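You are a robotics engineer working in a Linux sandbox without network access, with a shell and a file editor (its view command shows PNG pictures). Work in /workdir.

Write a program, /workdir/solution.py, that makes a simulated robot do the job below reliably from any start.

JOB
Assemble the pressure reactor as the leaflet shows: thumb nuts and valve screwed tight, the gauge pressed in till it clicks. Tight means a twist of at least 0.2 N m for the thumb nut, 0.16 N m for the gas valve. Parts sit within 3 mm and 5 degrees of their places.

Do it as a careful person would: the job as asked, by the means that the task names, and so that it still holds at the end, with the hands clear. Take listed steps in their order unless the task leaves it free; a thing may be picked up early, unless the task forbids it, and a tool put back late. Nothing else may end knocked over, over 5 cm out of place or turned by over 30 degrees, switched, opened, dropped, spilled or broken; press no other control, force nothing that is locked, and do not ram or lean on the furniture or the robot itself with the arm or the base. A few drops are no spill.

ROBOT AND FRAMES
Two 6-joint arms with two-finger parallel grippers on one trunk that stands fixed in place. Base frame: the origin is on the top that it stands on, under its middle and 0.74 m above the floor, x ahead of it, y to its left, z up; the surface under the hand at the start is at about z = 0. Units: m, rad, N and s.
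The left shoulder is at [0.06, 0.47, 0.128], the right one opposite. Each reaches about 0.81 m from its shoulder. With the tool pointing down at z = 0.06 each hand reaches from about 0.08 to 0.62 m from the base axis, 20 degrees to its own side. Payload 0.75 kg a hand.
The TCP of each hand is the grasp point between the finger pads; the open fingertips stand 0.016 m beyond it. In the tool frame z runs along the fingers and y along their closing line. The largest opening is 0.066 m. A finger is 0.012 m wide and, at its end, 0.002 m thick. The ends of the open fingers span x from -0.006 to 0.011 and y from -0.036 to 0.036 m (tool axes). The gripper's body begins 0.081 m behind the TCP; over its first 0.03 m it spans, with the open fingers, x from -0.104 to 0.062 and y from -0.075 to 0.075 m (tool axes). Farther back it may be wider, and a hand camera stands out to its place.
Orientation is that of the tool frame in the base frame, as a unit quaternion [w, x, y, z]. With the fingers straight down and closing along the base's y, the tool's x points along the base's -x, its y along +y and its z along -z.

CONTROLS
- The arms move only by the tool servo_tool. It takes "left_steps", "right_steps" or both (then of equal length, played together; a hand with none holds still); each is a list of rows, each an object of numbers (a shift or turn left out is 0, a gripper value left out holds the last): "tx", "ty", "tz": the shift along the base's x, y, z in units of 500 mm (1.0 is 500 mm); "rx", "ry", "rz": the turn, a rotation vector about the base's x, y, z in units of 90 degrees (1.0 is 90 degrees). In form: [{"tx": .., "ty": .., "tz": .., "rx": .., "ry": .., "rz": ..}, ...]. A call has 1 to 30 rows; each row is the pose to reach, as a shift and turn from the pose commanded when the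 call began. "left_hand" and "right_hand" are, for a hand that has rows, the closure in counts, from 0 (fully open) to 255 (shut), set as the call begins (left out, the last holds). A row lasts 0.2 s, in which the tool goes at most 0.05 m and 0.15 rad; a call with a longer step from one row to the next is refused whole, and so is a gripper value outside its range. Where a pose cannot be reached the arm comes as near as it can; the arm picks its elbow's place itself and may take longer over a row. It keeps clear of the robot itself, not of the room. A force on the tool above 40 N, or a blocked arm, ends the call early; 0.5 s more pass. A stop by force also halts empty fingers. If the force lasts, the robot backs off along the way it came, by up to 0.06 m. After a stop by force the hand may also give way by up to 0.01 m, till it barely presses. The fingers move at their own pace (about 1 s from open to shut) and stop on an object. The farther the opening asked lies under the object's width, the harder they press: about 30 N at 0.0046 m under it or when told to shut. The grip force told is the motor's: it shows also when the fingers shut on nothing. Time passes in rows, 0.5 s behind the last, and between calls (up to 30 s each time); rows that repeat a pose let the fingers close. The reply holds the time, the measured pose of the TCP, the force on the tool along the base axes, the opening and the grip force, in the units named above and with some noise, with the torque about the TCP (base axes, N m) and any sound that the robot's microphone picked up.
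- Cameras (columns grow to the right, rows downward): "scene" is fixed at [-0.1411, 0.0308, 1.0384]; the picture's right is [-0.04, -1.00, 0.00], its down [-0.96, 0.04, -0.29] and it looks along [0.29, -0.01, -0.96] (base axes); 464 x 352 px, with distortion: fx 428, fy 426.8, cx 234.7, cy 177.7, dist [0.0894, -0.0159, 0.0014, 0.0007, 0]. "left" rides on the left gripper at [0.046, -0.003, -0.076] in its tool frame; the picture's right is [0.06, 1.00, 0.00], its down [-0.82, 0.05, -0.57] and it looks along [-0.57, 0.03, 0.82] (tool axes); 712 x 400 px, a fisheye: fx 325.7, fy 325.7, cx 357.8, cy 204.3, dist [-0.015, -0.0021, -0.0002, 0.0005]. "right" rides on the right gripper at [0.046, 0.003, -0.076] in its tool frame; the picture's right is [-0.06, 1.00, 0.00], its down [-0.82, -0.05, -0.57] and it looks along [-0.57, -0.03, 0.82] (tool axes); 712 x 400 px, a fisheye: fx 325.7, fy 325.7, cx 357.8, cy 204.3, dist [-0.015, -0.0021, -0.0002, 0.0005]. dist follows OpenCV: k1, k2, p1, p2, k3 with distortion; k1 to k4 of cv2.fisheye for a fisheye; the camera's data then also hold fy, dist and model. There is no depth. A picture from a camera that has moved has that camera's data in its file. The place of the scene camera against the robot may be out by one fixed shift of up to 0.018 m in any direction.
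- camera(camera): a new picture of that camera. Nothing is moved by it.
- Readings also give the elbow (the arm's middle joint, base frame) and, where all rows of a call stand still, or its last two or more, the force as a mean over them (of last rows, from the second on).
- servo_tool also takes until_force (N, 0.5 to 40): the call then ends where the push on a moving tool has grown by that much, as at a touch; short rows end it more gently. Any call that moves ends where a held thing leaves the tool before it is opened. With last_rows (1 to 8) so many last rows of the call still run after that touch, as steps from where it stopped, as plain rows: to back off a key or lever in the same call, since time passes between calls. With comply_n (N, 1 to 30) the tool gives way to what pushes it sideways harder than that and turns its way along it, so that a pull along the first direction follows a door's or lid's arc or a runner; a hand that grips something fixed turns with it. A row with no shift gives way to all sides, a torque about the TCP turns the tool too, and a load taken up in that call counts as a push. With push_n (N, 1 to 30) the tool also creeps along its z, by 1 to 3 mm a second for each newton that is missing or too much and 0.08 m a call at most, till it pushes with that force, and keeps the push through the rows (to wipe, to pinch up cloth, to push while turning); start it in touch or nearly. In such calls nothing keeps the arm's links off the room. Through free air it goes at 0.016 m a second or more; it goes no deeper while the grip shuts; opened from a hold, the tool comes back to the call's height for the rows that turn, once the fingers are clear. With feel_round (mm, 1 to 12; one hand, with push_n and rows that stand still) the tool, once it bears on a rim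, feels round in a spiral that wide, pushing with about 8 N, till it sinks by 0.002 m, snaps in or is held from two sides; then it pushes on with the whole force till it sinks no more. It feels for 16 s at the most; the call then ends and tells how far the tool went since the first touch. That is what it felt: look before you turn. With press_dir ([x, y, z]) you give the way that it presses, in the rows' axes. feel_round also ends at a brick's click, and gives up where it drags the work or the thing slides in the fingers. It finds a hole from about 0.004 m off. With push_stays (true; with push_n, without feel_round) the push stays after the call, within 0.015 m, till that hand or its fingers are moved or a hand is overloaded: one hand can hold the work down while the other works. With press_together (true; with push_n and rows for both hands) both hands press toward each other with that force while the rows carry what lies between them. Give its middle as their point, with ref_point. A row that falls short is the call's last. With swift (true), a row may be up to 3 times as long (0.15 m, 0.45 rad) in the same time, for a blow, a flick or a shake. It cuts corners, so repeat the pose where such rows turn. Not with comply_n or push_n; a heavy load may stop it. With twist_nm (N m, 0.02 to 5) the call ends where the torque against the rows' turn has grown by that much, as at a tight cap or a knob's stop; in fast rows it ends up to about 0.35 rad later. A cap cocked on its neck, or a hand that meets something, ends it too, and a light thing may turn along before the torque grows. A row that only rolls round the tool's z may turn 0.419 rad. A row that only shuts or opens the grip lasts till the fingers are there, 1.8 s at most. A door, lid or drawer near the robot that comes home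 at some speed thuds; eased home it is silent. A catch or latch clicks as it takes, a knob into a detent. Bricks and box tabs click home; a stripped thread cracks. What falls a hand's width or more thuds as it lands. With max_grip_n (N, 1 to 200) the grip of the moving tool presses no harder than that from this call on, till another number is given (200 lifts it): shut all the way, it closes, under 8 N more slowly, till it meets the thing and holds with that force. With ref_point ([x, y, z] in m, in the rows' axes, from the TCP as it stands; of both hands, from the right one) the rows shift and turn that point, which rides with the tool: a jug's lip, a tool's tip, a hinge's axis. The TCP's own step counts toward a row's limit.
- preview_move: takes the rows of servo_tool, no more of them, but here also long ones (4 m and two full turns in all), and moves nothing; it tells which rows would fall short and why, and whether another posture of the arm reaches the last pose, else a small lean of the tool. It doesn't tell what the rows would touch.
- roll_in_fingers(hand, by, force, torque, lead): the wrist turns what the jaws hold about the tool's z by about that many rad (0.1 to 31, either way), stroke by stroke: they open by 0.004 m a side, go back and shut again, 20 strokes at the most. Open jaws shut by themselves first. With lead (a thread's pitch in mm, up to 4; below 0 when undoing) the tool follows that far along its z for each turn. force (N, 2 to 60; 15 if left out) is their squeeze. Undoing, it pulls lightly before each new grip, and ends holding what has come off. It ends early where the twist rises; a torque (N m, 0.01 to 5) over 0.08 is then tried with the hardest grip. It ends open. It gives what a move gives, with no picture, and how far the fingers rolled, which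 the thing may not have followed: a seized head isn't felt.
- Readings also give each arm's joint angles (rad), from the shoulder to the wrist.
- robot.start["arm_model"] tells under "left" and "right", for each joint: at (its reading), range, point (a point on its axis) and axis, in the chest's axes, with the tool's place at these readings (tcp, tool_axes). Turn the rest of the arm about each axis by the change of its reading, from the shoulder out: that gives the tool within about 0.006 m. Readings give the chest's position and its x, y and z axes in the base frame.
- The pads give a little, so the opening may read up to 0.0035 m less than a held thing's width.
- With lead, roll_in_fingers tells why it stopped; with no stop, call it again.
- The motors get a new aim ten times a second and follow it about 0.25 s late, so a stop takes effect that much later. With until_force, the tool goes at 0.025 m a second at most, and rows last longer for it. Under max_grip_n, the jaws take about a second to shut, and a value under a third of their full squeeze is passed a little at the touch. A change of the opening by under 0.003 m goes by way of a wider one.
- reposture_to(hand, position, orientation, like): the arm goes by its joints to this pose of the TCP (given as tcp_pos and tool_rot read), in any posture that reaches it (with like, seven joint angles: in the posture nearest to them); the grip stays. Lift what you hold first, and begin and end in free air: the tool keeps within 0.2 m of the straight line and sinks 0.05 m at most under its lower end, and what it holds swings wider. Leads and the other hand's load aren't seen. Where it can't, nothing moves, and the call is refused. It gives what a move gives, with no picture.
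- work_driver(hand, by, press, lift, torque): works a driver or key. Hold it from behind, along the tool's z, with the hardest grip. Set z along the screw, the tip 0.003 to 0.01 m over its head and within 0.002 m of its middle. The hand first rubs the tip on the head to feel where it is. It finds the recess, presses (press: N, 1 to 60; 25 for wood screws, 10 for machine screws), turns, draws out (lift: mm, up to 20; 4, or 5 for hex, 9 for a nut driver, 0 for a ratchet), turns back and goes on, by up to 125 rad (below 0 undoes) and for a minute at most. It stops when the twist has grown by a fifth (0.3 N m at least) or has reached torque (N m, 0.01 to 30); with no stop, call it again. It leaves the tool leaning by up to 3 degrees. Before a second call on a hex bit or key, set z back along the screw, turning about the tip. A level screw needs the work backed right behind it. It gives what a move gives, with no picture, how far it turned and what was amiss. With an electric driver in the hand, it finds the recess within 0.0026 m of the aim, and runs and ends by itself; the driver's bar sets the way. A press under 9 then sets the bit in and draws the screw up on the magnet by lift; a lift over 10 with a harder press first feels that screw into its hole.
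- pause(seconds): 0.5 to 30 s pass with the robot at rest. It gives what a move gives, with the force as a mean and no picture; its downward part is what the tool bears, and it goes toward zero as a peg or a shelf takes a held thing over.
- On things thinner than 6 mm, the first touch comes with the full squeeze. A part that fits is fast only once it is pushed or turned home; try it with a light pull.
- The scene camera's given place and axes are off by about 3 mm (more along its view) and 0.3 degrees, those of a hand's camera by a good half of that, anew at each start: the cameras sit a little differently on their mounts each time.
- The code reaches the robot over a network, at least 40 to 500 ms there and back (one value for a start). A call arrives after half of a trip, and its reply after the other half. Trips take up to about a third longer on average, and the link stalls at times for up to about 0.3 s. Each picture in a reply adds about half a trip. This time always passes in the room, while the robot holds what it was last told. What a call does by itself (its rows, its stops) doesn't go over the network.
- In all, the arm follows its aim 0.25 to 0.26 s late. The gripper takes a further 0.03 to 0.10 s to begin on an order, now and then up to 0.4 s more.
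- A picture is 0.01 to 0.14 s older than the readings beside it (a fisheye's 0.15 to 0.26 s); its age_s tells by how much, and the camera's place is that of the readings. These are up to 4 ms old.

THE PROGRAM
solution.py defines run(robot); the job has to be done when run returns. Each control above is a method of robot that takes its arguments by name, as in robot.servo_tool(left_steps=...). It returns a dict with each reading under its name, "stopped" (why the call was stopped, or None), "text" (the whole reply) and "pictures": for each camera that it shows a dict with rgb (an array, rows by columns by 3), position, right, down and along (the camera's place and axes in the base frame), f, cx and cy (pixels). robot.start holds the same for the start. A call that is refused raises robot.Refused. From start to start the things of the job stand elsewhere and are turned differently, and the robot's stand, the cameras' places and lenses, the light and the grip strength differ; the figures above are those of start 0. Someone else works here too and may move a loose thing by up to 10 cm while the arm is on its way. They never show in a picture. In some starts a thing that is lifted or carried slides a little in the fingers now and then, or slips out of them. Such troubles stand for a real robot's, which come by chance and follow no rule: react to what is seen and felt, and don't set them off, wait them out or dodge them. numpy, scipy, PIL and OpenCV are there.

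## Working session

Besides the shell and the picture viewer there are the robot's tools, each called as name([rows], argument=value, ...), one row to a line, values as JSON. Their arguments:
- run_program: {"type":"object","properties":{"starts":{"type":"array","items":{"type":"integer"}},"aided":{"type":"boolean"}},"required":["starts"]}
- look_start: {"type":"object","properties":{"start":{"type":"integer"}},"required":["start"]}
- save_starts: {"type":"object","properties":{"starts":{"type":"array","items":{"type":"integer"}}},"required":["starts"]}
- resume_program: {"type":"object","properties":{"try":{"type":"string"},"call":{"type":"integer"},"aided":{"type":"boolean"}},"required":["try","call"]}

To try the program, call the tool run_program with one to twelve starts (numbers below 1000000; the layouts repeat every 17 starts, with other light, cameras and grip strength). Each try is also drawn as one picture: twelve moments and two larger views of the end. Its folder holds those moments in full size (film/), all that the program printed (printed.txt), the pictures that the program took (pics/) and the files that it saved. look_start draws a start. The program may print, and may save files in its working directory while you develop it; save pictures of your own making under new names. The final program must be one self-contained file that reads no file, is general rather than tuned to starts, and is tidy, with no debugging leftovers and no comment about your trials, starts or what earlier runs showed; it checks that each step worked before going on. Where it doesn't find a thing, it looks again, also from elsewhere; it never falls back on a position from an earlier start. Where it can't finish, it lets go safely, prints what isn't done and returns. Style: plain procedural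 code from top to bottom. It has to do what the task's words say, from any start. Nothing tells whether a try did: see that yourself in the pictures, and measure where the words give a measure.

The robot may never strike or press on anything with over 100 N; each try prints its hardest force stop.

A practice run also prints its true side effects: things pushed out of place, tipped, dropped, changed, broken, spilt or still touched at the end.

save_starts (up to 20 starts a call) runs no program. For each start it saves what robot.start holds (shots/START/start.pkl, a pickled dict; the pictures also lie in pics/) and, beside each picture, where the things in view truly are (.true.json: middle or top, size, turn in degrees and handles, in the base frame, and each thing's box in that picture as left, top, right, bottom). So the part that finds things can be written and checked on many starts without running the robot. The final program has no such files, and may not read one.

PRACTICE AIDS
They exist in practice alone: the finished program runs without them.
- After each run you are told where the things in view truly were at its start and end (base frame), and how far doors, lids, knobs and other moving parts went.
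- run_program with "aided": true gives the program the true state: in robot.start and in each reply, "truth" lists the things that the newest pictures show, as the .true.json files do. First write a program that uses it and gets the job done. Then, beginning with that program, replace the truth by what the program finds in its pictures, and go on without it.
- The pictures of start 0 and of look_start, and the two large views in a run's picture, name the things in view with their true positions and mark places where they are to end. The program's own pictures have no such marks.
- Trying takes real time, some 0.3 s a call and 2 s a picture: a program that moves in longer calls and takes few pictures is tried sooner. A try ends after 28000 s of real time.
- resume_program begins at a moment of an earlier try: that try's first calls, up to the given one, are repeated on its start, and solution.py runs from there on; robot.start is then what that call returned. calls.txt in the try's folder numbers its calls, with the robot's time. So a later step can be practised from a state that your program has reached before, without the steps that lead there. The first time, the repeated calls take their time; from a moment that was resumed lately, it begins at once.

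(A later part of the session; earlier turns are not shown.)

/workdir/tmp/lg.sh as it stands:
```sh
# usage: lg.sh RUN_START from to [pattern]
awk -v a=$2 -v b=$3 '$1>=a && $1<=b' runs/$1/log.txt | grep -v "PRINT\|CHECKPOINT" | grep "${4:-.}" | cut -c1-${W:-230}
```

run_program(starts=[160,161,163,164,165,166,167,168,169,170,172,176], aided=true)

```text
start 160: the program ran to its end; ended at 1886 s after 1003 calls; force stops 0; side effects: none; picture: runs/042_start160/film.png
truly, at the start (base frame, m): white liner middle [0.326, 0.352, 0.046], turned 154.0 degrees; liner lid middle [0.315, 0.257, 0.008], turned -111.0 degrees; red gasket middle [0.18, 0.099, 0.029], turned -78.0 degrees; reactor head middle [0.288, 0.122, 0.041], turned -78.0 degrees; thumb nut middle [0.4, -0.292, 0.016], turned 157.0 degrees; thumb nut middle [0.118, -0.194, 0.016], turned 57.0 degrees; thumb nut middle [0.402, -0.112, 0.016], turned 118.0 degrees; thumb nut middle [0.162, -0.04, 0.016], turned 73.0 degrees; gas valve middle [0.336, -0.392, 0.03], turned -155.0 degrees; pressure gauge middle [0.106, -0.255, 0.038], turned -53.0 degrees; parts board middle [0.244, 0.113, 0.016], turned -78.0 degrees; parts board middle [0.265, -0.26, 0.012], turned -90.0 degrees; leaflet middle [0.534, -0.14, 0.133], turned -90.0 degrees; red sample tube middle [0.361, -0.565, 0.101], turned -90.0 degrees; green sample tube middle [0.309, -0.565, 0.101], turned -90.0 degrees; blue sample tube middle [0.413, -0.565, 0.101], turned -90.0 degrees
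truly, at the end (base frame, m): reactor head middle [0.285, -0.059, 0.139], turned 180.0 degrees; thumb nut middle [0.256, -0.089, 0.142], turned 160.0 degrees; thumb nut middle [0.256, -0.031, 0.142], turned 7.0 degrees; thumb nut middle [0.314, -0.031, 0.142], turned 58.0 degrees; thumb nut middle [0.314, -0.089, 0.142], turned 27.0 degrees; gas valve middle [0.288, -0.066, 0.18], turned -66.0 degrees; pressure gauge middle [0.285, -0.059, 0.236], turned -87.0 degrees; parts board middle [0.265, -0.26, 0.012], turned -90.0 degrees; yellow sample tube middle [0.257, -0.565, 0.101], turned -90.0 degrees; parts board middle [0.244, 0.113, 0.016], turned -78.0 degrees; green sample tube middle [0.309, -0.565, 0.101], turned -90.0 degrees; red sample tube middle [0.361, -0.565, 0.101], turned -90.0 degrees; blue sample tube middle [0.413, -0.565, 0.101], turned -90.0 degrees; tube holder middle [0.335, -0.565, 0.026], turned -90.0 degrees; leaflet middle [0.534, -0.14, 0.133], turned -90.0 degrees

start 161: the program ran to its end; ended at 1489 s after 841 calls; force stops 0; side effects: none; picture: runs/042_start161/film.png
truly, at the start (base frame, m): white liner middle [0.343, 0.298, 0.046], turned 75.0 degrees; liner lid middle [0.106, 0.323, 0.008], turned -150.0 degrees; red gasket middle [0.222, 0.168, 0.029], turned -96.0 degrees; reactor head middle [0.332, 0.155, 0.041], turned -96.0 degrees; thumb nut middle [0.155, 0.022, 0.016], turned -81.0 degrees; thumb nut middle [0.257, -0.118, 0.012], turned 73.0 degrees; thumb nut middle [0.099, -0.266, 0.016], turned 13.0 degrees; thumb nut middle [0.151, -0.118, 0.016], turned 77.0 degrees; gas valve middle [0.207, -0.179, 0.042], turned -49.0 degrees; pressure gauge middle [0.214, -0.301, 0.038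], turned 171.0 degrees; parts board middle [0.287, 0.161, 0.016], turned -96.0 degrees; leaflet middle [0.52, -0.027, 0.133], turned -91.0 degrees; parts board middle [0.253, -0.236, 0.012], turned -104.0 degrees; green sample tube middle [0.309, -0.515, 0.101], turned -90.0 degrees; red sample tube middle [0.361, -0.515, 0.101], turned -90.0 degrees; yellow sample tube middle [0.257, -0.515, 0.101], turned -90.0 degrees
truly, at the end (base frame, m): reactor head middle [0.285, -0.01, 0.139], turned -1.0 degrees; thumb nut middle [0.256, -0.039, 0.142], turned -110.0 degrees; thumb nut middle [0.256, 0.019, 0.142], turned 40.0 degrees; thumb nut middle [0.314, 0.019, 0.142], turned -109.0 degrees; thumb nut middle [0.314, -0.039, 0.142], turned 30.0 degrees; gas valve middle [0.286, -0.018, 0.18], turned -84.0 degrees; pressure gauge middle [0.285, -0.01, 0.236], turned -90.0 degrees; yellow sample tube middle [0.257, -0.515, 0.101], turned -90.0 degrees; parts board middle [0.253, -0.236, 0.012], turned -104.0 degrees; green sample tube middle [0.309, -0.515, 0.101], turned -90.0 degrees; parts board middle [0.287, 0.161, 0.016], turned -97.0 degrees; red sample tube middle [0.361, -0.515, 0.101], turned -90.0 degrees; blue sample tube middle [0.413, -0.515, 0.101], turned -90.0 degrees; tube holder middle [0.335, -0.515, 0.026], turned -90.0 degrees

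start 163: the program ran to its end; ended at 1375 s after 807 calls; force stops 0; side effects: none; picture: runs/042_start163/film.png
truly, at the start (base frame, m): white liner middle [0.371, 0.047, 0.046], turned -99.0 degrees; liner lid middle [0.131, 0.321, 0.008], turned 113.0 degrees; red gasket middle [0.1, 0.155, 0.029], turned -100.0 degrees; reactor head middle [0.208, 0.136, 0.041], turned -100.0 degrees; thumb nut middle [0.308, -0.136, 0.016], turned 45.0 degrees; thumb nut middle [0.231, -0.304, 0.028], turned 63.0 degrees; thumb nut middle [0.258, 0.014, 0.016], turned -91.0 degrees; thumb nut middle [0.394, -0.086, 0.016], turned -49.0 degrees; gas valve middle [0.237, -0.179, 0.03], turned -83.0 degrees; pressure gauge middle [0.33, -0.361, 0.038], turned 98.0 degrees; parts board middle [0.164, 0.144, 0.016], turned -100.0 degrees; leaflet middle [0.534, -0.14, 0.133], turned -90.0 degrees; parts board middle [0.131, -0.237, 0.012], turned -99.0 degrees; green sample tube middle [0.309, -0.565, 0.101], turned -90.0 degrees; yellow sample tube middle [0.257, -0.565, 0.101], turned -90.0 degrees; red sample tube middle [0.361, -0.565, 0.101], turned -90.0 degrees
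truly, at the end (base frame, m): reactor head middle [0.285, -0.059, 0.139], turned -180.0 degrees; thumb nut middle [0.314, -0.089, 0.142], turned 29.0 degrees; thumb nut middle [0.256, -0.089, 0.142], turned 65.0 degrees; thumb nut middle [0.256, -0.031, 0.142], turned -109.0 degrees; thumb nut middle [0.314, -0.031, 0.142], turned -73.0 degrees; gas valve middle [0.286, -0.067, 0.18], turned -83.0 degrees; pressure gauge middle [0.285, -0.059, 0.236], turned -89.0 degrees; parts board middle [0.131, -0.237, 0.012], turned -99.0 degrees; parts board middle [0.164, 0.144, 0.016], turned -100.0 degrees; yellow sample tube middle [0.257, -0.565, 0.101], turned -90.0 degrees; green sample tube middle [0.309, -0.565, 0.101], turned -90.0 degrees; red sample tube middle [0.361, -0.565, 0.101], turned -90.0 degrees; blue sample tube middle [0.413, -0.565, 0.101], turned -90.0 degrees; tube holder middle [0.335, -0.565, 0.026], turned -90.0 degrees; leaflet middle [0.534, -0.14, 0.133], turned -90.0 degrees

start 164: the program ran to its end; ended at 516 s after 160 calls; force stops 0; side effects: none; picture: runs/042_start164/film.png
truly, at the start (base frame, m): white liner middle [0.331, 0.11, 0.046], turned -81.0 degrees; liner lid middle [0.079, 0.063, 0.008], turned 64.0 degrees; red gasket middle [0.205, 0.296, 0.029], turned -101.0 degrees; reactor head middle [0.312, 0.274, 0.041], turned -101.0 degrees; thumb nut middle [0.167, -0.273, 0.016], turned -163.0 degrees; thumb nut middle [0.063, -0.226, 0.013], turned 88.0 degrees; thumb nut middle [0.073, -0.113, 0.016], turned -119.0 degrees; thumb nut middle [0.309, -0.043, 0.012], turned 75.0 degrees; gas valve middle [0.237, -0.201, 0.042], turned -73.0 degrees; pressure gauge middle [0.077, -0.042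, 0.038], turned 70.0 degrees; leaflet middle [0.473, -0.046, 0.133], turned -90.0 degrees; parts board middle [0.193, -0.171, 0.012], turned -92.0 degrees; parts board middle [0.268, 0.283, 0.016], turned -101.0 degrees; red sample tube middle [0.311, -0.465, 0.101], turned -90.0 degrees; blue sample tube middle [0.363, -0.465, 0.101], turned -90.0 degrees; green sample tube middle [0.259, -0.465, 0.101], turned -90.0 degrees
truly, at the end (base frame, m): white liner middle [0.235, 0.04, 0.078], turned -93.0 degrees; liner lid middle [0.078, 0.006, 0.008], turned 85.0 degrees; red gasket middle [0.205, 0.296, 0.029], turned -101.0 degrees; reactor head middle [0.312, 0.274, 0.041], turned -101.0 degrees; thumb nut middle [0.167, -0.273, 0.016], turned -163.0 degrees; thumb nut middle [0.063, -0.226, 0.013], turned 88.0 degrees; thumb nut middle [0.073, -0.113, 0.016], turned -119.0 degrees; thumb nut middle [0.309, -0.043, 0.012], turned 75.0 degrees; gas valve middle [0.237, -0.201, 0.042], turned -73.0 degrees; pressure gauge middle [0.077, -0.042, 0.038], turned 70.0 degrees; yellow sample tube middle [0.207, -0.465, 0.101], turned -90.0 degrees; green sample tube middle [0.259, -0.465, 0.101], turned -90.0 degrees; red sample tube middle [0.311, -0.465, 0.101], turned -90.0 degrees; parts board middle [0.268, 0.283, 0.016], turned -101.0 degrees; parts board middle [0.193, -0.171, 0.012], turned -92.0 degrees; blue sample tube middle [0.363, -0.465, 0.101], turned -90.0 degrees

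start 165: the program ran to its end; ended at 1594 s after 912 calls; force stops 0; side effects: none; picture: runs/042_start165/film.png
truly, at the start (base frame, m): white liner middle [0.204, 0.322, 0.046], turned 60.0 degrees; liner lid middle [0.295, 0.303, 0.008], turned -131.0 degrees; red gasket middle [0.111, 0.176, 0.029], turned -85.0 degrees; reactor head middle [0.221, 0.185, 0.041], turned -85.0 degrees; thumb nut middle [0.233, -0.317, 0.016], turned 178.0 degrees; thumb nut middle [0.351, -0.202, 0.016], turned -121.0 degrees; thumb nut middle [0.318, -0.054, 0.016], turned -25.0 degrees; thumb nut middle [0.309, -0.118, 0.016], turned -88.0 degrees; gas valve middle [0.046, -0.084, 0.03], turned 68.0 degrees; pressure gauge middle [0.296, 0.129, 0.022], turned 125.0 degrees; leaflet middle [0.484, -0.09, 0.133], turned -90.0 degrees; parts board middle [0.176, 0.182, 0.016], turned -85.0 degrees; parts board middle [0.2, -0.235, 0.012], turned -95.0 degrees; blue sample tube middle [0.363, -0.513, 0.101], turned -90.0 degrees; red sample tube middle [0.311, -0.513, 0.101], turned -90.0 degrees; green sample tube middle [0.259, -0.513, 0.101], turned -90.0 degrees
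truly, at the end (base frame, m): reactor head middle [0.235, -0.009, 0.139], turned -90.0 degrees; thumb nut middle [0.206, -0.039, 0.142], turned -179.0 degrees; thumb nut middle [0.264, -0.039, 0.142], turned -123.0 degrees; thumb nut middle [0.206, 0.019, 0.142], turned -41.0 degrees; thumb nut middle [0.264, 0.019, 0.142], turned -175.0 degrees; gas valve middle [0.243, -0.009, 0.18], turned 4.0 degrees; pressure gauge middle [0.235, -0.009, 0.236], turned -90.0 degrees; yellow sample tube middle [0.207, -0.515, 0.101], turned -90.0 degrees; parts board middle [0.2, -0.235, 0.012], turned -95.0 degrees; green sample tube middle [0.259, -0.513, 0.101], turned -90.0 degrees; parts board middle [0.176, 0.182, 0.016], turned -85.0 degrees; red sample tube middle [0.311, -0.513, 0.101], turned -90.0 degrees; blue sample tube middle [0.363, -0.513, 0.101], turned -90.0 degrees; tube holder middle [0.285, -0.515, 0.026], turned -90.0 degrees; leaflet middle [0.484, -0.09, 0.133], turned -90.0 degrees

start 166: the program ran to its end; ended at 1772 s after 921 calls; force stops 0; side effects: none; picture: runs/042_start166/film.png
truly, at the start (base frame, m): white liner middle [0.507, 0.19, 0.046], turned -171.0 degrees; liner lid middle [0.3, 0.355, 0.008], turned 93.0 degrees; red gasket middle [0.253, 0.158, 0.029], turned -95.0 degrees; reactor head middle [0.363, 0.148, 0.041], turned -95.0 degrees; thumb nut middle [0.197, 0.013, 0.016], turned -49.0 degrees; thumb nut middle [0.315, 0.033, 0.016], turned -130.0 degrees; thumb nut middle [0.363, 0.037, 0.016], turned -49.0 degrees; thumb nut middle [0.412, -0.041, 0.016], turned 45.0 degrees; gas valve middle [0.176, -0.169, 0.042], turned 87.0 degrees; pressure gauge middle [0.443, -0.138, 0.038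], turned -154.0 degrees; parts board middle [0.318, 0.152, 0.016], turned -95.0 degrees; leaflet middle [0.584, -0.14, 0.133], turned -90.0 degrees; parts board middle [0.171, -0.238, 0.012], turned -114.0 degrees
truly, at the end (base frame, m): reactor head middle [0.335, -0.059, 0.139], turned -90.0 degrees; thumb nut middle [0.364, -0.089, 0.142], turned -109.0 degrees; thumb nut middle [0.306, -0.031, 0.142], turned -160.0 degrees; thumb nut middle [0.364, -0.031, 0.142], turned -53.0 degrees; thumb nut middle [0.306, -0.089, 0.142], turned 21.0 degrees; gas valve middle [0.337, -0.067, 0.18], turned -71.0 degrees; pressure gauge middle [0.335, -0.059, 0.236], turned -89.0 degrees; parts board middle [0.171, -0.238, 0.012], turned -114.0 degrees; parts board middle [0.318, 0.152, 0.016], turned -95.0 degrees; yellow sample tube middle [0.307, -0.565, 0.101], turned -90.0 degrees; green sample tube middle [0.359, -0.565, 0.101], turned -90.0 degrees; red sample tube middle [0.411, -0.565, 0.101], turned -90.0 degrees; tube holder middle [0.385, -0.565, 0.026], turned -90.0 degrees; blue sample tube middle [0.463, -0.565, 0.101], turned -90.0 degrees

start 167: the program ran to its end; ended at 1653 s after 905 calls; force stops 0; side effects: none; picture: runs/042_start167/film.png
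truly, at the start (base frame, m): white liner middle [0.218, 0.326, 0.046], turned -33.0 degrees; liner lid middle [0.392, 0.235, 0.008], turned 104.0 degrees; red gasket middle [0.125, 0.186, 0.029], turned -105.0 degrees; reactor head middle [0.231, 0.158, 0.041], turned -105.0 degrees; thumb nut middle [0.25, -0.235, 0.028], turned 24.0 degrees; thumb nut middle [0.197, -0.369, 0.016], turned 137.0 degrees; thumb nut middle [0.142, -0.162, 0.016], turned 142.0 degrees; thumb nut middle [0.356, -0.143, 0.016], turned -176.0 degrees; gas valve middle [0.145, 0.031, 0.03], turned -74.0 degrees; pressure gauge middle [0.019, -0.338, 0.031], turned 152.0 degrees; leaflet middle [0.484, -0.14, 0.133], turned -90.0 degrees; parts board middle [0.188, 0.169, 0.016], turned -105.0 degrees; parts board middle [0.209, -0.265, 0.012], turned -91.0 degrees
truly, at the end (base frame, m): reactor head middle [0.235, -0.059, 0.139], turned 0.0 degrees; thumb nut middle [0.264, -0.031, 0.142], turned 16.0 degrees; thumb nut middle [0.264, -0.089, 0.142], turned 150.0 degrees; thumb nut middle [0.206, -0.031, 0.142], turned 124.0 degrees; thumb nut middle [0.206, -0.089, 0.142], turned 167.0 degrees; gas valve middle [0.238, -0.067, 0.18], turned -67.0 degrees; pressure gauge middle [0.235, -0.059, 0.236], turned -91.0 degrees; parts board middle [0.209, -0.265, 0.012], turned -91.0 degrees; parts board middle [0.188, 0.169, 0.016], turned -105.0 degrees; yellow sample tube middle [0.207, -0.565, 0.101], turned -90.0 degrees; green sample tube middle [0.259, -0.565, 0.101], turned -90.0 degrees; red sample tube middle [0.311, -0.565, 0.101], turned -90.0 degrees; blue sample tube middle [0.363, -0.565, 0.101], turned -90.0 degrees; tube holder middle [0.285, -0.565, 0.026], turned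 -90.0 degrees; leaflet middle [0.484, -0.14, 0.133], turned -90.0 degrees

start 168: the program ran to its end; ended at 1794 s after 918 calls; force stops 0; side effects: none; picture: runs/042_start168/film.png
truly, at the start (base frame, m): white liner middle [0.51, 0.324, 0.046], turned 79.0 degrees; liner lid middle [0.504, 0.217, 0.008], turned 148.0 degrees; red gasket middle [0.224, 0.189, 0.029], turned -98.0 degrees; reactor head middle [0.333, 0.175, 0.041], turned -97.0 degrees; thumb nut middle [0.338, -0.303, 0.016], turned -112.0 degrees; thumb nut middle [0.385, -0.124, 0.016], turned -164.0 degrees; thumb nut middle [0.154, -0.038, 0.013], turned 17.0 degrees; thumb nut middle [0.387, -0.262, 0.028], turned -155.0 degrees; gas valve middle [0.17, -0.278, 0.03], turned -141.0 degrees; pressure gauge middle [0.274, 0.082, 0.011], turned -96.0 degrees; parts board middle [0.315, -0.21, 0.012], turned -90.0 degrees; parts board middle [0.289, 0.18, 0.016], turned -98.0 degrees; leaflet middle [0.555, -0.147, 0.133], turned -89.0 degrees; yellow sample tube middle [0.307, -0.515, 0.101], turned -90.0 degrees; green sample tube middle [0.359, -0.515, 0.101], turned -90.0 degrees; red sample tube middle [0.411, -0.515, 0.101], turned -90.0 degrees
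truly, at the end (base frame, m): reactor head middle [0.334, -0.009, 0.139], turned 0.0 degrees; thumb nut middle [0.364, 0.019, 0.142], turned -174.0 degrees; thumb nut middle [0.306, -0.039, 0.142], turned -161.0 degrees; thumb nut middle [0.306, 0.019, 0.142], turned -90.0 degrees; thumb nut middle [0.364, -0.039, 0.142], turned -153.0 degrees; gas valve middle [0.337, -0.017, 0.18], turned -70.0 degrees; pressure gauge middle [0.334, -0.009, 0.236], turned -90.0 degrees; yellow sample tube middle [0.307, -0.515, 0.101], turned -90.0 degrees; parts board middle [0.289, 0.181, 0.016], turned -98.0 degrees; parts board middle [0.315, -0.21, 0.012], turned -90.0 degrees; green sample tube middle [0.359, -0.515, 0.101], turned -90.0 degrees; red sample tube middle [0.411, -0.515, 0.101], turned -90.0 degrees; tube holder middle [0.385, -0.515, 0.026], turned -90.0 degrees; leaflet middle [0.555, -0.147, 0.133], turned -89.0 degrees

start 169: the program ran to its end; ended at 1823 s after 858 calls; force stops 0; side effects: none; picture: runs/042_start169/film.png
truly, at the start (base frame, m): white liner middle [0.312, 0.311, 0.046], turned -107.0 degrees; liner lid middle [0.033, 0.333, 0.008], turned -86.0 degrees; red gasket middle [0.058, 0.189, 0.029], turned -86.0 degrees; reactor head middle [0.168, 0.197, 0.041], turned -86.0 degrees; thumb nut middle [0.157, 0.081, 0.016], turned 94.0 degrees; thumb nut middle [0.196, -0.239, 0.028], turned 65.0 degrees; thumb nut middle [0.058, -0.202, 0.016], turned 22.0 degrees; thumb nut middle [0.041, -0.078, 0.016], turned 175.0 degrees; gas valve middle [0.096, -0.053, 0.03], turned -13.0 degrees; pressure gauge middle [0.039, -0.243, 0.011], turned -117.0 degrees; red sample tube middle [0.311, -0.515,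 0.101], turned -90.0 degrees; green sample tube middle [0.259, -0.515, 0.101], turned -90.0 degrees; blue sample tube middle [0.363, -0.515, 0.101], turned -90.0 degrees; yellow sample tube middle [0.207, -0.515, 0.101], turned -90.0 degrees; tube holder middle [0.285, -0.515, 0.026], turned -90.0 degrees; parts board middle [0.123, 0.194, 0.016], turned -86.0 degrees
truly, at the end (base frame, m): reactor head middle [0.235, -0.01, 0.139], turned 180.0 degrees; thumb nut middle [0.206, -0.039, 0.142], turned 50.0 degrees; thumb nut middle [0.264, 0.019, 0.142], turned 46.0 degrees; thumb nut middle [0.264, -0.039, 0.142], turned -23.0 degrees; thumb nut middle [0.206, 0.019, 0.142], turned 129.0 degrees; gas valve middle [0.236, -0.018, 0.18], turned -85.0 degrees; pressure gauge middle [0.235, -0.01, 0.236], turned -92.0 degrees; yellow sample tube middle [0.207, -0.515, 0.101], turned -90.0 degrees; green sample tube middle [0.259, -0.515, 0.101], turned -90.0 degrees; parts board middle [0.241, -0.238, 0.012], turned -120.0 degrees; parts board middle [0.123, 0.194, 0.016], turned -86.0 degrees; red sample tube middle [0.311, -0.515, 0.101], turned -90.0 degrees; blue sample tube middle [0.363, -0.515, 0.101], turned -90.0 degrees; tube holder middle [0.285, -0.515, 0.026], turned -90.0 degrees; leaflet middle [0.484, -0.09, 0.133], turned -90.0 degrees

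start 170: the program ran to its end; ended at 1483 s after 826 calls; force stops 0; side effects: none; picture: runs/042_start170/film.png
truly, at the start (base frame, m): white liner middle [0.181, 0.33, 0.046], turned 105.0 degrees; liner lid middle [0.477, 0.231, 0.008], turned 62.0 degrees; red gasket middle [0.142, 0.156, 0.029], turned -86.0 degrees; reactor head middle [0.252, 0.164, 0.041], turned -86.0 degrees; thumb nut middle [0.086, -0.203, 0.016], turned -143.0 degrees; thumb nut middle [0.208, -0.339, 0.016], turned -116.0 degrees; thumb nut middle [0.147, 0.04, 0.016], turned 89.0 degrees; thumb nut middle [0.268, 0.029, 0.016], turned 33.0 degrees; gas valve middle [0.119, -0.143, 0.03], turned 107.0 degrees; pressure gauge middle [0.177, -0.368, 0.019], turned -23.0 degrees; parts board middle [0.207, 0.16, 0.016], turned -86.0 degrees; leaflet middle [0.474, -0.203, 0.133], turned -88.0 degrees; parts board middle [0.215, -0.26, 0.012], turned -90.0 degrees
truly, at the end (base frame, m): reactor head middle [0.235, -0.06, 0.139], turned -1.0 degrees; thumb nut middle [0.264, -0.031, 0.142], turned 162.0 degrees; thumb nut middle [0.206, -0.031, 0.142], turned -118.0 degrees; thumb nut middle [0.206, -0.089, 0.142], turned 47.0 degrees; thumb nut middle [0.264, -0.089, 0.142], turned 63.0 degrees; gas valve middle [0.238, -0.067, 0.18], turned -66.0 degrees; pressure gauge middle [0.235, -0.06, 0.236], turned -89.0 degrees; parts board middle [0.215, -0.26, 0.012], turned -90.0 degrees; yellow sample tube middle [0.207, -0.565, 0.101], turned -90.0 degrees; parts board middle [0.207, 0.16, 0.016], turned -86.0 degrees; green sample tube middle [0.259, -0.565, 0.101], turned -90.0 degrees; red sample tube middle [0.311, -0.565, 0.101], turned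 -90.0 degrees; blue sample tube middle [0.363, -0.565, 0.101], turned -90.0 degrees; leaflet middle [0.474, -0.203, 0.133], turned -88.0 degrees; tube holder middle [0.285, -0.565, 0.026], turned -90.0 degrees

start 172: the program ran to its end; ended at 1474 s after 836 calls; force stops 0; side effects: none; picture: runs/042_start172/film.png
truly, at the start (base frame, m): white liner middle [0.395, 0.383, 0.046], turned 78.0 degrees; liner lid middle [0.259, 0.453, 0.008], turned -63.0 degrees; red gasket middle [0.137, 0.251, 0.029], turned -76.0 degrees; reactor head middle [0.244, 0.278, 0.041], turned -76.0 degrees; thumb nut middle [0.389, 0.154, 0.016], turned 154.0 degrees; thumb nut middle [0.186, 0.046, 0.016], turned -145.0 degrees; thumb nut middle [0.336, 0.009, 0.016], turned -149.0 degrees; thumb nut middle [0.09, -0.012, 0.016], turned -80.0 degrees; gas valve middle [0.332, -0.201, 0.042], turned 20.0 degrees; pressure gauge middle [0.25, 0.012, 0.038], turned -17.0 degrees; parts board middle [0.286, -0.149, 0.012], turned -86.0 degrees; leaflet middle [0.521, -0.03, 0.133], turned -91.0 degrees; parts board middle [0.2, 0.267, 0.016], turned -76.0 degrees; green sample tube middle [0.309, -0.415, 0.101], turned -90.0 degrees; yellow sample tube middle [0.257, -0.415, 0.101], turned -90.0 degrees; red sample tube middle [0.361, -0.415, 0.101], turned -90.0 degrees
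truly, at the end (base frame, m): reactor head middle [0.285, 0.091, 0.139], turned -90.0 degrees; thumb nut middle [0.256, 0.061, 0.142], turned 129.0 degrees; thumb nut middle [0.314, 0.061, 0.142], turned 150.0 degrees; thumb nut middle [0.256, 0.119, 0.142], turned -148.0 degrees; thumb nut middle [0.314, 0.119, 0.142], turned -92.0 degrees; gas valve middle [0.289, 0.098, 0.18], turned 64.0 degrees; pressure gauge middle [0.285, 0.091, 0.236], turned -90.0 degrees; yellow sample tube middle [0.257, -0.415, 0.101], turned -90.0 degrees; green sample tube middle [0.309, -0.415, 0.101], turned -90.0 degrees; parts board middle [0.2, 0.267, 0.016], turned -76.0 degrees; red sample tube middle [0.361, -0.415, 0.101], turned -90.0 degrees; blue sample tube middle [0.413, -0.415, 0.101], turned -90.0 degrees; tube holder middle [0.335, -0.415, 0.026], turned -90.0 degrees; parts board middle [0.286, -0.149, 0.012], turned -86.0 degrees

start 176: the program ran to its end; ended at 1637 s after 911 calls; force stops 0; side effects: none; picture: runs/042_start176/film.png
truly, at the start (base frame, m): white liner middle [0.413, 0.19, 0.046], turned -85.0 degrees; liner lid middle [0.093, -0.063, 0.008], turned -161.0 degrees; red gasket middle [0.149, 0.139, 0.029], turned -88.0 degrees; reactor head middle [0.259, 0.142, 0.041], turned -88.0 degrees; thumb nut middle [0.354, -0.014, 0.016], turned 145.0 degrees; thumb nut middle [0.06, -0.314, 0.016], turned -107.0 degrees; thumb nut middle [0.181, -0.138, 0.016], turned 18.0 degrees; thumb nut middle [0.147, -0.235, 0.028], turned -97.0 degrees; gas valve middle [0.129, -0.016, 0.03], turned 110.0 degrees; pressure gauge middle [0.065, -0.209, 0.038], turned -131.0 degrees; leaflet middle [0.484, -0.14, 0.133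], turned -90.0 degrees; parts board middle [0.214, 0.141, 0.016], turned -88.0 degrees; parts board middle [0.227, -0.214, 0.012], turned -86.0 degrees
truly, at the end (base frame, m): reactor head middle [0.235, -0.06, 0.139], turned 179.0 degrees; thumb nut middle [0.206, -0.031, 0.142], turned 145.0 degrees; thumb nut middle [0.264, -0.089, 0.142], turned -169.0 degrees; thumb nut middle [0.206, -0.089, 0.142], turned 108.0 degrees; thumb nut middle [0.264, -0.031, 0.142], turned -138.0 degrees; gas valve middle [0.238, -0.067, 0.18], turned -70.0 degrees; pressure gauge middle [0.235, -0.06, 0.236], turned -91.0 degrees; parts board middle [0.227, -0.214, 0.012], turned -86.0 degrees; yellow sample tube middle [0.207, -0.565, 0.101], turned -90.0 degrees; parts board middle [0.214, 0.141, 0.016], turned -89.0 degrees; green sample tube middle [0.259, -0.565, 0.101], turned -90.0 degrees; red sample tube middle [0.311, -0.565, 0.101], turned -90.0 degrees; blue sample tube middle [0.363, -0.565, 0.101], turned -90.0 degrees; tube holder middle [0.285, -0.565, 0.026], turned -90.0 degrees; leaflet middle [0.484, -0.14, 0.133], turned -90.0 degrees
```

```bash
cd /workdir; for s in 160 161 163 164 165 166 167 168 169 170 172 176; do echo "== $s: $(tail -1 runs/042_start$s/log.txt | cut -c1-150)"; grep "SETBACK\|TEXT\|DRAG\|relay (\|Traceback\|PLAN.*None$" runs/042_start$s/log.txt | grep -v "relay None" | cut -c1-170; done
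```

```text
== 160: 1003 t1886 c204 PRINT The reactor is assembled.
994 t1862 c201 TEXT servo_tool ['heard: snap']
== 161: 841 t1489 c189 PRINT The reactor is assembled.
833 t1474 c188 TEXT servo_tool ['heard: snap']
== 163: 807 t1375 c189 PRINT The reactor is assembled.
799 t1361 c187 TEXT servo_tool ['heard: snap']
== 164: 157 t516 c263 PRINT Not done: putting on the lid; putting on the gasket; putting on the head; putting on the first nut; putting on the second nut; put
87 t191 c79 SETBACK in pick the lid isn't where it was
99 t224 c90 TEXT servo_tool ["left hand out of reach, approached as far as the arm can: row 3 (row 3: the arm would meet the robot's body; short by 0.004 m and 0.0 rad)"]
99 t225 c90 SETBACK in settle the left hand met something
108 t247 c98 TEXT servo_tool ["left hand out of reach, approached as far as the arm can: row 4 (row 4: the arm would meet the robot's body; short by 0.01 m and 0.0 rad)"]
108 t249 c98 SETBACK in settle the left hand met something
115 t271 c106 SETBACK in pick the lid isn't where it was
131 t320 c116 TEXT servo_tool ["left hand out of reach, approached as far as the arm can: row 3 (row 3: the arm would meet the robot's body; short by 0.005 m and 0.0 rad)
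131 t321 c116 SETBACK in settle the left hand met something
132 t323 c143 PLAN lid left w 44.0 open 53.0 slant 20 at [77.8  6.   9.7] relay (array([ 80. , 200. ,  -0.5]), 0)
134 t351 c144 TEXT reposture_to ["stopped (left hand): the arm was blocked (arm near the robot's body); the commanded pose is now the measured one"]
140 t366 c145 TEXT servo_tool ["left hand out of reach, approached as far as the arm can: row 4 (row 4: the arm would meet the robot's body; short by 0.007 m and 0.017 ra
140 t368 c145 SETBACK in settle the left hand met something
141 t369 c171 PLAN lid left w 44.0 open 53.0 slant 56 at [78.5  6.1  8.1] relay (array([ 80. , 110. ,  48.6]), 72)
149 t409 c172 TEXT servo_tool ["left hand out of reach, approached as far as the arm can: row 5 (row 5: the arm would meet the robot's body; short by 0.012 m and 0.0 rad)
149 t411 c172 SETBACK in settle the left hand met something
150 t412 c205 PLAN lid left w 44.0 open 53.0 slant 20 at [78.2  5.8  9.2] relay (array([ 80. , 200. ,  -0.5]), 0)
151 t444 c205 SETBACK in travel reposture_to was refused: it found no way there; nothing moved
152 t445 c232 SETBACK in travel reposture_to was refused: it found no way there; nothing moved
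153 t474 c262 PLAN lid left w 44.0 open 53.0 slant 56 at [78.2  5.8  9.2] relay (array([ 80. , 110. ,  48.6]), 72)
153 t474 c263 SETBACK in travel reposture_to was refused: it found no way there; nothing moved
== 165: 912 t1594 c226 PRINT The reactor is assembled.
825 t1411 c199 PLAN gauge left w 49.6 open 58.6 slant 64 at [306.9 133.8  17.4] relay (array([139.2,  17.3,   3.2]), 65)
837 t1437 c200 SETBACK in pick the fingers missed the gauge
846 t1459 c212 PLAN gauge left w 49.6 open 65.6 slant 90 at [308.5 133.9  17.3] relay (array([428.3, 307.1,  10.5]), 90)
904 t1580 c225 TEXT servo_tool ['heard: snap']
== 166: 921 t1772 c192 PRINT The reactor is assembled.
913 t1754 c190 TEXT servo_tool ['heard: snap']
== 167: 905 t1653 c212 PRINT The reactor is assembled.
841 t1516 c196 PLAN gauge right w 49.6 open 65.6 slant 130 at [   6.5 -330.6   21.8] relay (array([ 123.3, -125. ,    9.5]), 90)
897 t1637 c211 TEXT servo_tool ['heard: snap']
== 168: 918 t1794 c197 PRINT The reactor is assembled.
845 t1632 c184 PLAN gauge left w 49.6 open 58.6 slant 55 at [255.1  84.   10.9] relay (array([412.9, 340. ,   0.5]), 15)
910 t1774 c196 TEXT servo_tool ['heard: snap']
== 169: 858 t1823 c194 PRINT The reactor is assembled.
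851 t1804 c193 TEXT servo_tool ['heard: snap']
== 170: 826 t1483 c199 PRINT The reactor is assembled.
753 t1367 c183 SETBACK in pick the gauge isn't where it was
818 t1468 c198 TEXT servo_tool ['heard: snap']
== 172: 836 t1474 c202 PRINT The reactor is assembled.
828 t1456 c200 TEXT servo_tool ['heard: snap']
== 176: 911 t1637 c222 PRINT The reactor is assembled.
98 t221 c85 SETBACK in pick the fingers missed the lid
249 t512 c150 PLAN second nut right w 16.0 open 32.0 slant 144 at [ 177.8 -138.1    7.1] relay (array([  55.9, -106.5,   12.9]), 90)
283 t607 c158 TEXT servo_tool ['stopped in row 6 (right hand): the held thing left the tool; the commanded pose is now the measured one']
283 t609 c158 SETBACK in send a part slipped out of the fingers
903 t1622 c221 TEXT servo_tool ['heard: snap']
```

```bash
cd /workdir && W=200 sh tmp/lg.sh 042_start164 75 160 | grep -v "travel" | head -70
```

```text
75 t168 c76     nudge seat [ 0.   0.2 56.4] tilt 0.1 [-0.3, -1.1, 1.2] TRUE liner [0.235, 0.04, 0.101] yaw -95.0 tilt 1 z [0.055, 0.147]
78 t171 c76   glide left [-1.2  0.1  0.5]  [-0.5, 0.8, -2.7] 53.8 
80 t171 c76   fit#8 [27, 28] reactor m0.72 n847 d[0.1 0.1 0. ] r[-0.2  0.1 -0. ] e[0.2 0.3 0.1]
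80 t171 c76   fit#9 [27, 28] liner m0.81 n157 d[0.6 1.3 0.1] r[ 1.9 -0.7  0. ] e[0.3 0.3 0.1]
80 t171 c77   fit#10 [27, 28] liner m0.32 n257 d[ 0.1 -0.4 -1. ] r[0.4 0.  0. ] e[0.1 0.1 0.1]
80 t171 c77   fit#11 [27, 28] liner m0.34 n201 d[-0.2  0.2  0.3] r[ 0.2  0.3 -0. ] e[0.2 0.2 0.2]
80 t171 c77 INSPECT liner [ 1.2  2.8 32.1] tilt 2.0 yaw -15.2 TRUE liner [0.235, 0.04, 0.078] yaw -93.0 tilt 0 z [0.032, 0.123]
80 t171 c77 STEP put_on ('liner',) True
80 t171 c77 PUT_ON lid
80 t171 c78 PLAN lid left w 44.0 open 60.0 slant 12 at [78.1 63.5 10.7] relay None
80 t171 c78 PICK lid
84 t182 c79   fit#12 [29] lid m0.65 n115 d[ 0.5 -9.1 -2. ] r[-0.9  0.5 -0. ] e[0.1 0.4 0.3]
87 t191 c79   fit#13 [29, 30] lid m0.41 n185 d[-0.2 -0.9 -0.6] r[-0.4  0.1  0. ] e[0.1 0.3 0.2]
87 t191 c79 SETBACK in pick the lid isn't where it was
88 t193 c79 PUT_ON lid
88 t193 c79 SEARCH lid
94 t207 c82 find lid (array([77.6,  5.7,  9.2]), 0, 0.65) TRUE [([0.078, 0.006, 0.008], 0)]
94 t207 c89 PLAN lid left w 44.0 open 60.0 slant 20 at [77.6  5.7  9.2] relay None
94 t207 c89 PICK lid
96 t219 c90   fit#14 [34] lid m0.63 n62 d[-2.   2.2 -3.7] r[-0.5  0.5 -0. ] e[0.7 0.5 1. ]
98 t224 c90   fit#15 [34, 35] lid m0.67 n160 d[ 1.9 -1.6  2.2] r[ 0.9 -0.2 -0. ] e[0.1 0.1 0.1]
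98 t224 c90   settle left 0 [-1.7 -0.8 -4. ] [-1.3  0.2  0.1]  [0.7, 0.8, 2.3]
99 t224 c90 TEXT servo_tool ["left hand out of reach, approached as far as the arm can: row 3 (row 3: the arm would meet the robot's body; short by 0.004 m and 0.0 rad)"]
99 t225 c90 SETBACK in settle the left hand met something
100 t227 c90 PUT_ON lid
100 t227 c98 PLAN lid left w 44.0 open 53.0 slant 20 at [77.6  6.3  7.6] relay None
100 t227 c98 PICK lid
103 t238 c98   fit#16 [36] lid m0.55 n103 d[-0.  -2.4  0. ] r[-0.9  0.3  0. ] e[0.2 0.7 0.5]
106 t246 c98   fit#17 [36, 37] lid m0.65 n176 d[0.3 2.2 1.2] r[-0.1 -0.3  0. ] e[0.1 0.1 0.1]
107 t247 c98   settle left 1 [ 0.5 -1.1 -0.3] [ 0.1  0.1 -0.1]  [0.7, -1.1, 1.1]
108 t247 c98 TEXT servo_tool ["left hand out of reach, approached as far as the arm can: row 4 (row 4: the arm would meet the robot's body; short by 0.01 m and 0.0 rad)"]
108 t249 c98 SETBACK in settle the left hand met something
109 t250 c98 PUT_ON lid
109 t250 c104 PLAN lid left w 44.0 open 60.0 slant 20 at [77.8  6.1  8.8] relay None
109 t250 c104 PICK lid
113 t265 c106   fit#18 [38] lid m0.60 n80 d[ 8.1 -7.2 -5.7] r[-1.1  0.5 -0. ] e[0.9 0.8 0.8]
115 t271 c106   fit#19 [38, 39] lid m0.33 n178 d[-2.5  2.1  2.1] r[ 0.4  0.6 -0. ] e[0.2 0.2 0.2]
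115 t271 c106 SETBACK in pick the lid isn't where it was
116 t273 c106 PUT_ON lid
116 t273 c106 SEARCH lid
124 t295 c109 find lid (array([77.1,  6.2, 11.6]), 1, 0.6) TRUE [([0.078, 0.006, 0.008], 0)]
124 t295 c115 PLAN lid left w 44.0 open 53.0 slant 20 at [77.1  6.2 11.6] relay None
124 t295 c115 PICK lid
127 t313 c116   fit#20 [43] lid m0.58 n97 d[ 2.1 -4.6 -4.7] r[-0.3  1.5 -0. ] e[0.2 0.7 0.5]
129 t319 c116   fit#21 [43, 44] lid m0.63 n172 d[-1.4  4.4  2.7] r[ 0.7 -0.3 -0. ] e[0.1 0.1 0.1]
130 t320 c116   settle left 1 [ 0.9 -1.1 -2.1] [ 0.6  0.6 -0.3]  [-1.3, 0.9, -2.5]
131 t320 c116 TEXT servo_tool ["left hand out of reach, approached as far as the arm can: row 3 (row 3: the arm would meet the robot's body; short by 0.005 m and 0.0 rad)"]
131 t321 c116 SETBACK in settle the left hand met something
132 t323 c116 PUT_ON lid
132 t323 c143 PLAN lid left w 44.0 open 53.0 slant 20 at [77.8  6.   9.7] relay (array([ 80. , 200. ,  -0.5]), 0)
132 t323 c143 PICK lid
134 t351 c144 TEXT reposture_to ["stopped (left hand): the arm was blocked (arm near the robot's body); the commanded pose is now the measured one"]
136 t359 c144   fit#22 [45] lid m0.59 n80 d[ 5.3 -4.8 -4.5] r[-0.6  0.9 -0. ] e[0.9 0.8 0.8]
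138 t365 c145   fit#23 [45, 46] lid m0.52 n180 d[-4.5  4.9  2.9] r[ 0.9 -1.4 -0. ] e[0.1 0.1 0.1]
139 t366 c145   settle left 1 [-0.2 -0.7 -1.7] [ 0.1 -0.  -0.2]  [0.9, -4.6, -1.0]
140 t366 c145 TEXT servo_tool ["left hand out of reach, approached as far as the arm can: row 4 (row 4: the arm would meet the robot's body; short by 0.007 m and 0.017 rad)"]
140 t368 c145 SETBACK in settle the left hand met something
141 t369 c145 PUT_ON lid
141 t369 c171 PLAN lid left w 44.0 open 53.0 slant 56 at [78.5  6.1  8.1] relay (array([ 80. , 110. ,  48.6]), 72)
141 t369 c171 PICK lid
145 t401 c172   fit#24 [47] lid m0.62 n68 d[-1.6  0.1 -1.3] r[-0.   0.3 -0. ] e[0.4 0.2 0.9]
147 t408 c172   fit#25 [47, 48] lid m0.55 n199 d[ 1.2 -0.4  2.4] r[-1.5  0.3 -0. ] e[0.1 0.1 0.1]
148 t409 c172   settle left 1 [ 0.5  0.2 -0.9] [ 1.3 -0.3  0.2]  [-0.2, 1.9, -0.5]
149 t409 c172 TEXT servo_tool ["left hand out of reach, approached as far as the arm can: row 5 (row 5: the arm would meet the robot's body; short by 0.012 m and 0.0 rad)"]
149 t411 c172 SETBACK in settle the left hand met something
150 t412 c172 PUT_ON lid
150 t412 c205 PLAN lid left w 44.0 open 53.0 slant 20 at [78.2  5.8  9.2] relay (array([ 80. , 200. ,  -0.5]), 0)
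150 t412 c205 PICK lid
152 t445 c205 PUT_ON lid
152 t445 c231 PLAN lid left w 44.0 open 60.0 slant 20 at [78.2  5.8  9.2] relay None
```

```bash
cd /workdir; ls -lt tmp/*.py | head -30; ls runs/039_start0 runs/040_start0; grep -l preview_move tmp/*.py *.py
```

```text
-rw-r--r-- 1 agent agent 92606 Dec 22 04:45 tmp/all.py
-rw-r--r-- 1 agent agent   516 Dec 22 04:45 tmp/t39.py
-rw-r--r-- 1 agent agent   800 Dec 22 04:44 tmp/t38.py
-rw-r--r-- 1 agent agent  1090 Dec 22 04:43 tmp/t37.py
-rw-r--r-- 1 agent agent   362 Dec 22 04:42 tmp/t36.py
-rw-r--r-- 1 agent agent   596 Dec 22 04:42 tmp/t35.py
-rw-r--r-- 1 agent agent  1094 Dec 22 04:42 tmp/t34.py
-rw-r--r-- 1 agent agent   762 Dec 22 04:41 tmp/t33.py
-rw-r--r-- 1 agent agent   598 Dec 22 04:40 tmp/t32.py
-rw-r--r-- 1 agent agent  1602 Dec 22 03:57 tmp/p.py
-rw-r--r-- 1 agent agent  1217 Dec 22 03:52 tmp/t31.py
-rw-r--r-- 1 agent agent  1926 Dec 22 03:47 tmp/t30.py
-rw-r--r-- 1 agent agent   828 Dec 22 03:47 tmp/t29.py
-rw-r--r-- 1 agent agent   846 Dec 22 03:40 tmp/t28.py
-rw-r--r-- 1 agent agent   400 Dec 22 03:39 tmp/t27.py
-rw-r--r-- 1 agent agent  1483 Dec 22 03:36 tmp/t26.py
-rw-r--r-- 1 agent agent  1224 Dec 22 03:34 tmp/t25.py
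-rw-r--r-- 1 agent agent   783 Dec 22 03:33 tmp/t24.py
-rw-r--r-- 1 agent agent  1155 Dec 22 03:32 tmp/t23.py
-rw-r--r-- 1 agent agent   909 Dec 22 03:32 tmp/t22.py
-rw-r--r-- 1 agent agent  1084 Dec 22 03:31 tmp/t21.py
-rw-r--r-- 1 agent agent  1865 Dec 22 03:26 tmp/pv.py
-rw-r--r-- 1 agent agent   579 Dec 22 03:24 tmp/t20.py
-rw-r--r-- 1 agent agent  6841 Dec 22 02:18 tmp/dbg.py
-rw-r--r-- 1 agent agent  1579 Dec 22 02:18 tmp/s.py
-rw-r--r-- 1 agent agent   615 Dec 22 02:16 tmp/x.py
-rw-r--r-- 1 agent agent   849 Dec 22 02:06 tmp/t19.py
-rw-r--r-- 1 agent agent  2344 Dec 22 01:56 tmp/t18.py
-rw-r--r-- 1 agent agent   556 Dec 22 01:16 tmp/g.py
-rw-r--r-- 1 agent agent  1581 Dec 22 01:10 tmp/t17.py
runs/039_start0:
calls.txt
film
film.png
pics
printed.txt
pv.txt
solution.py

runs/040_start0:
calls.txt
film
film.png
pics
printed.txt
pv.pkl
solution.py
tmp/pv.py
```

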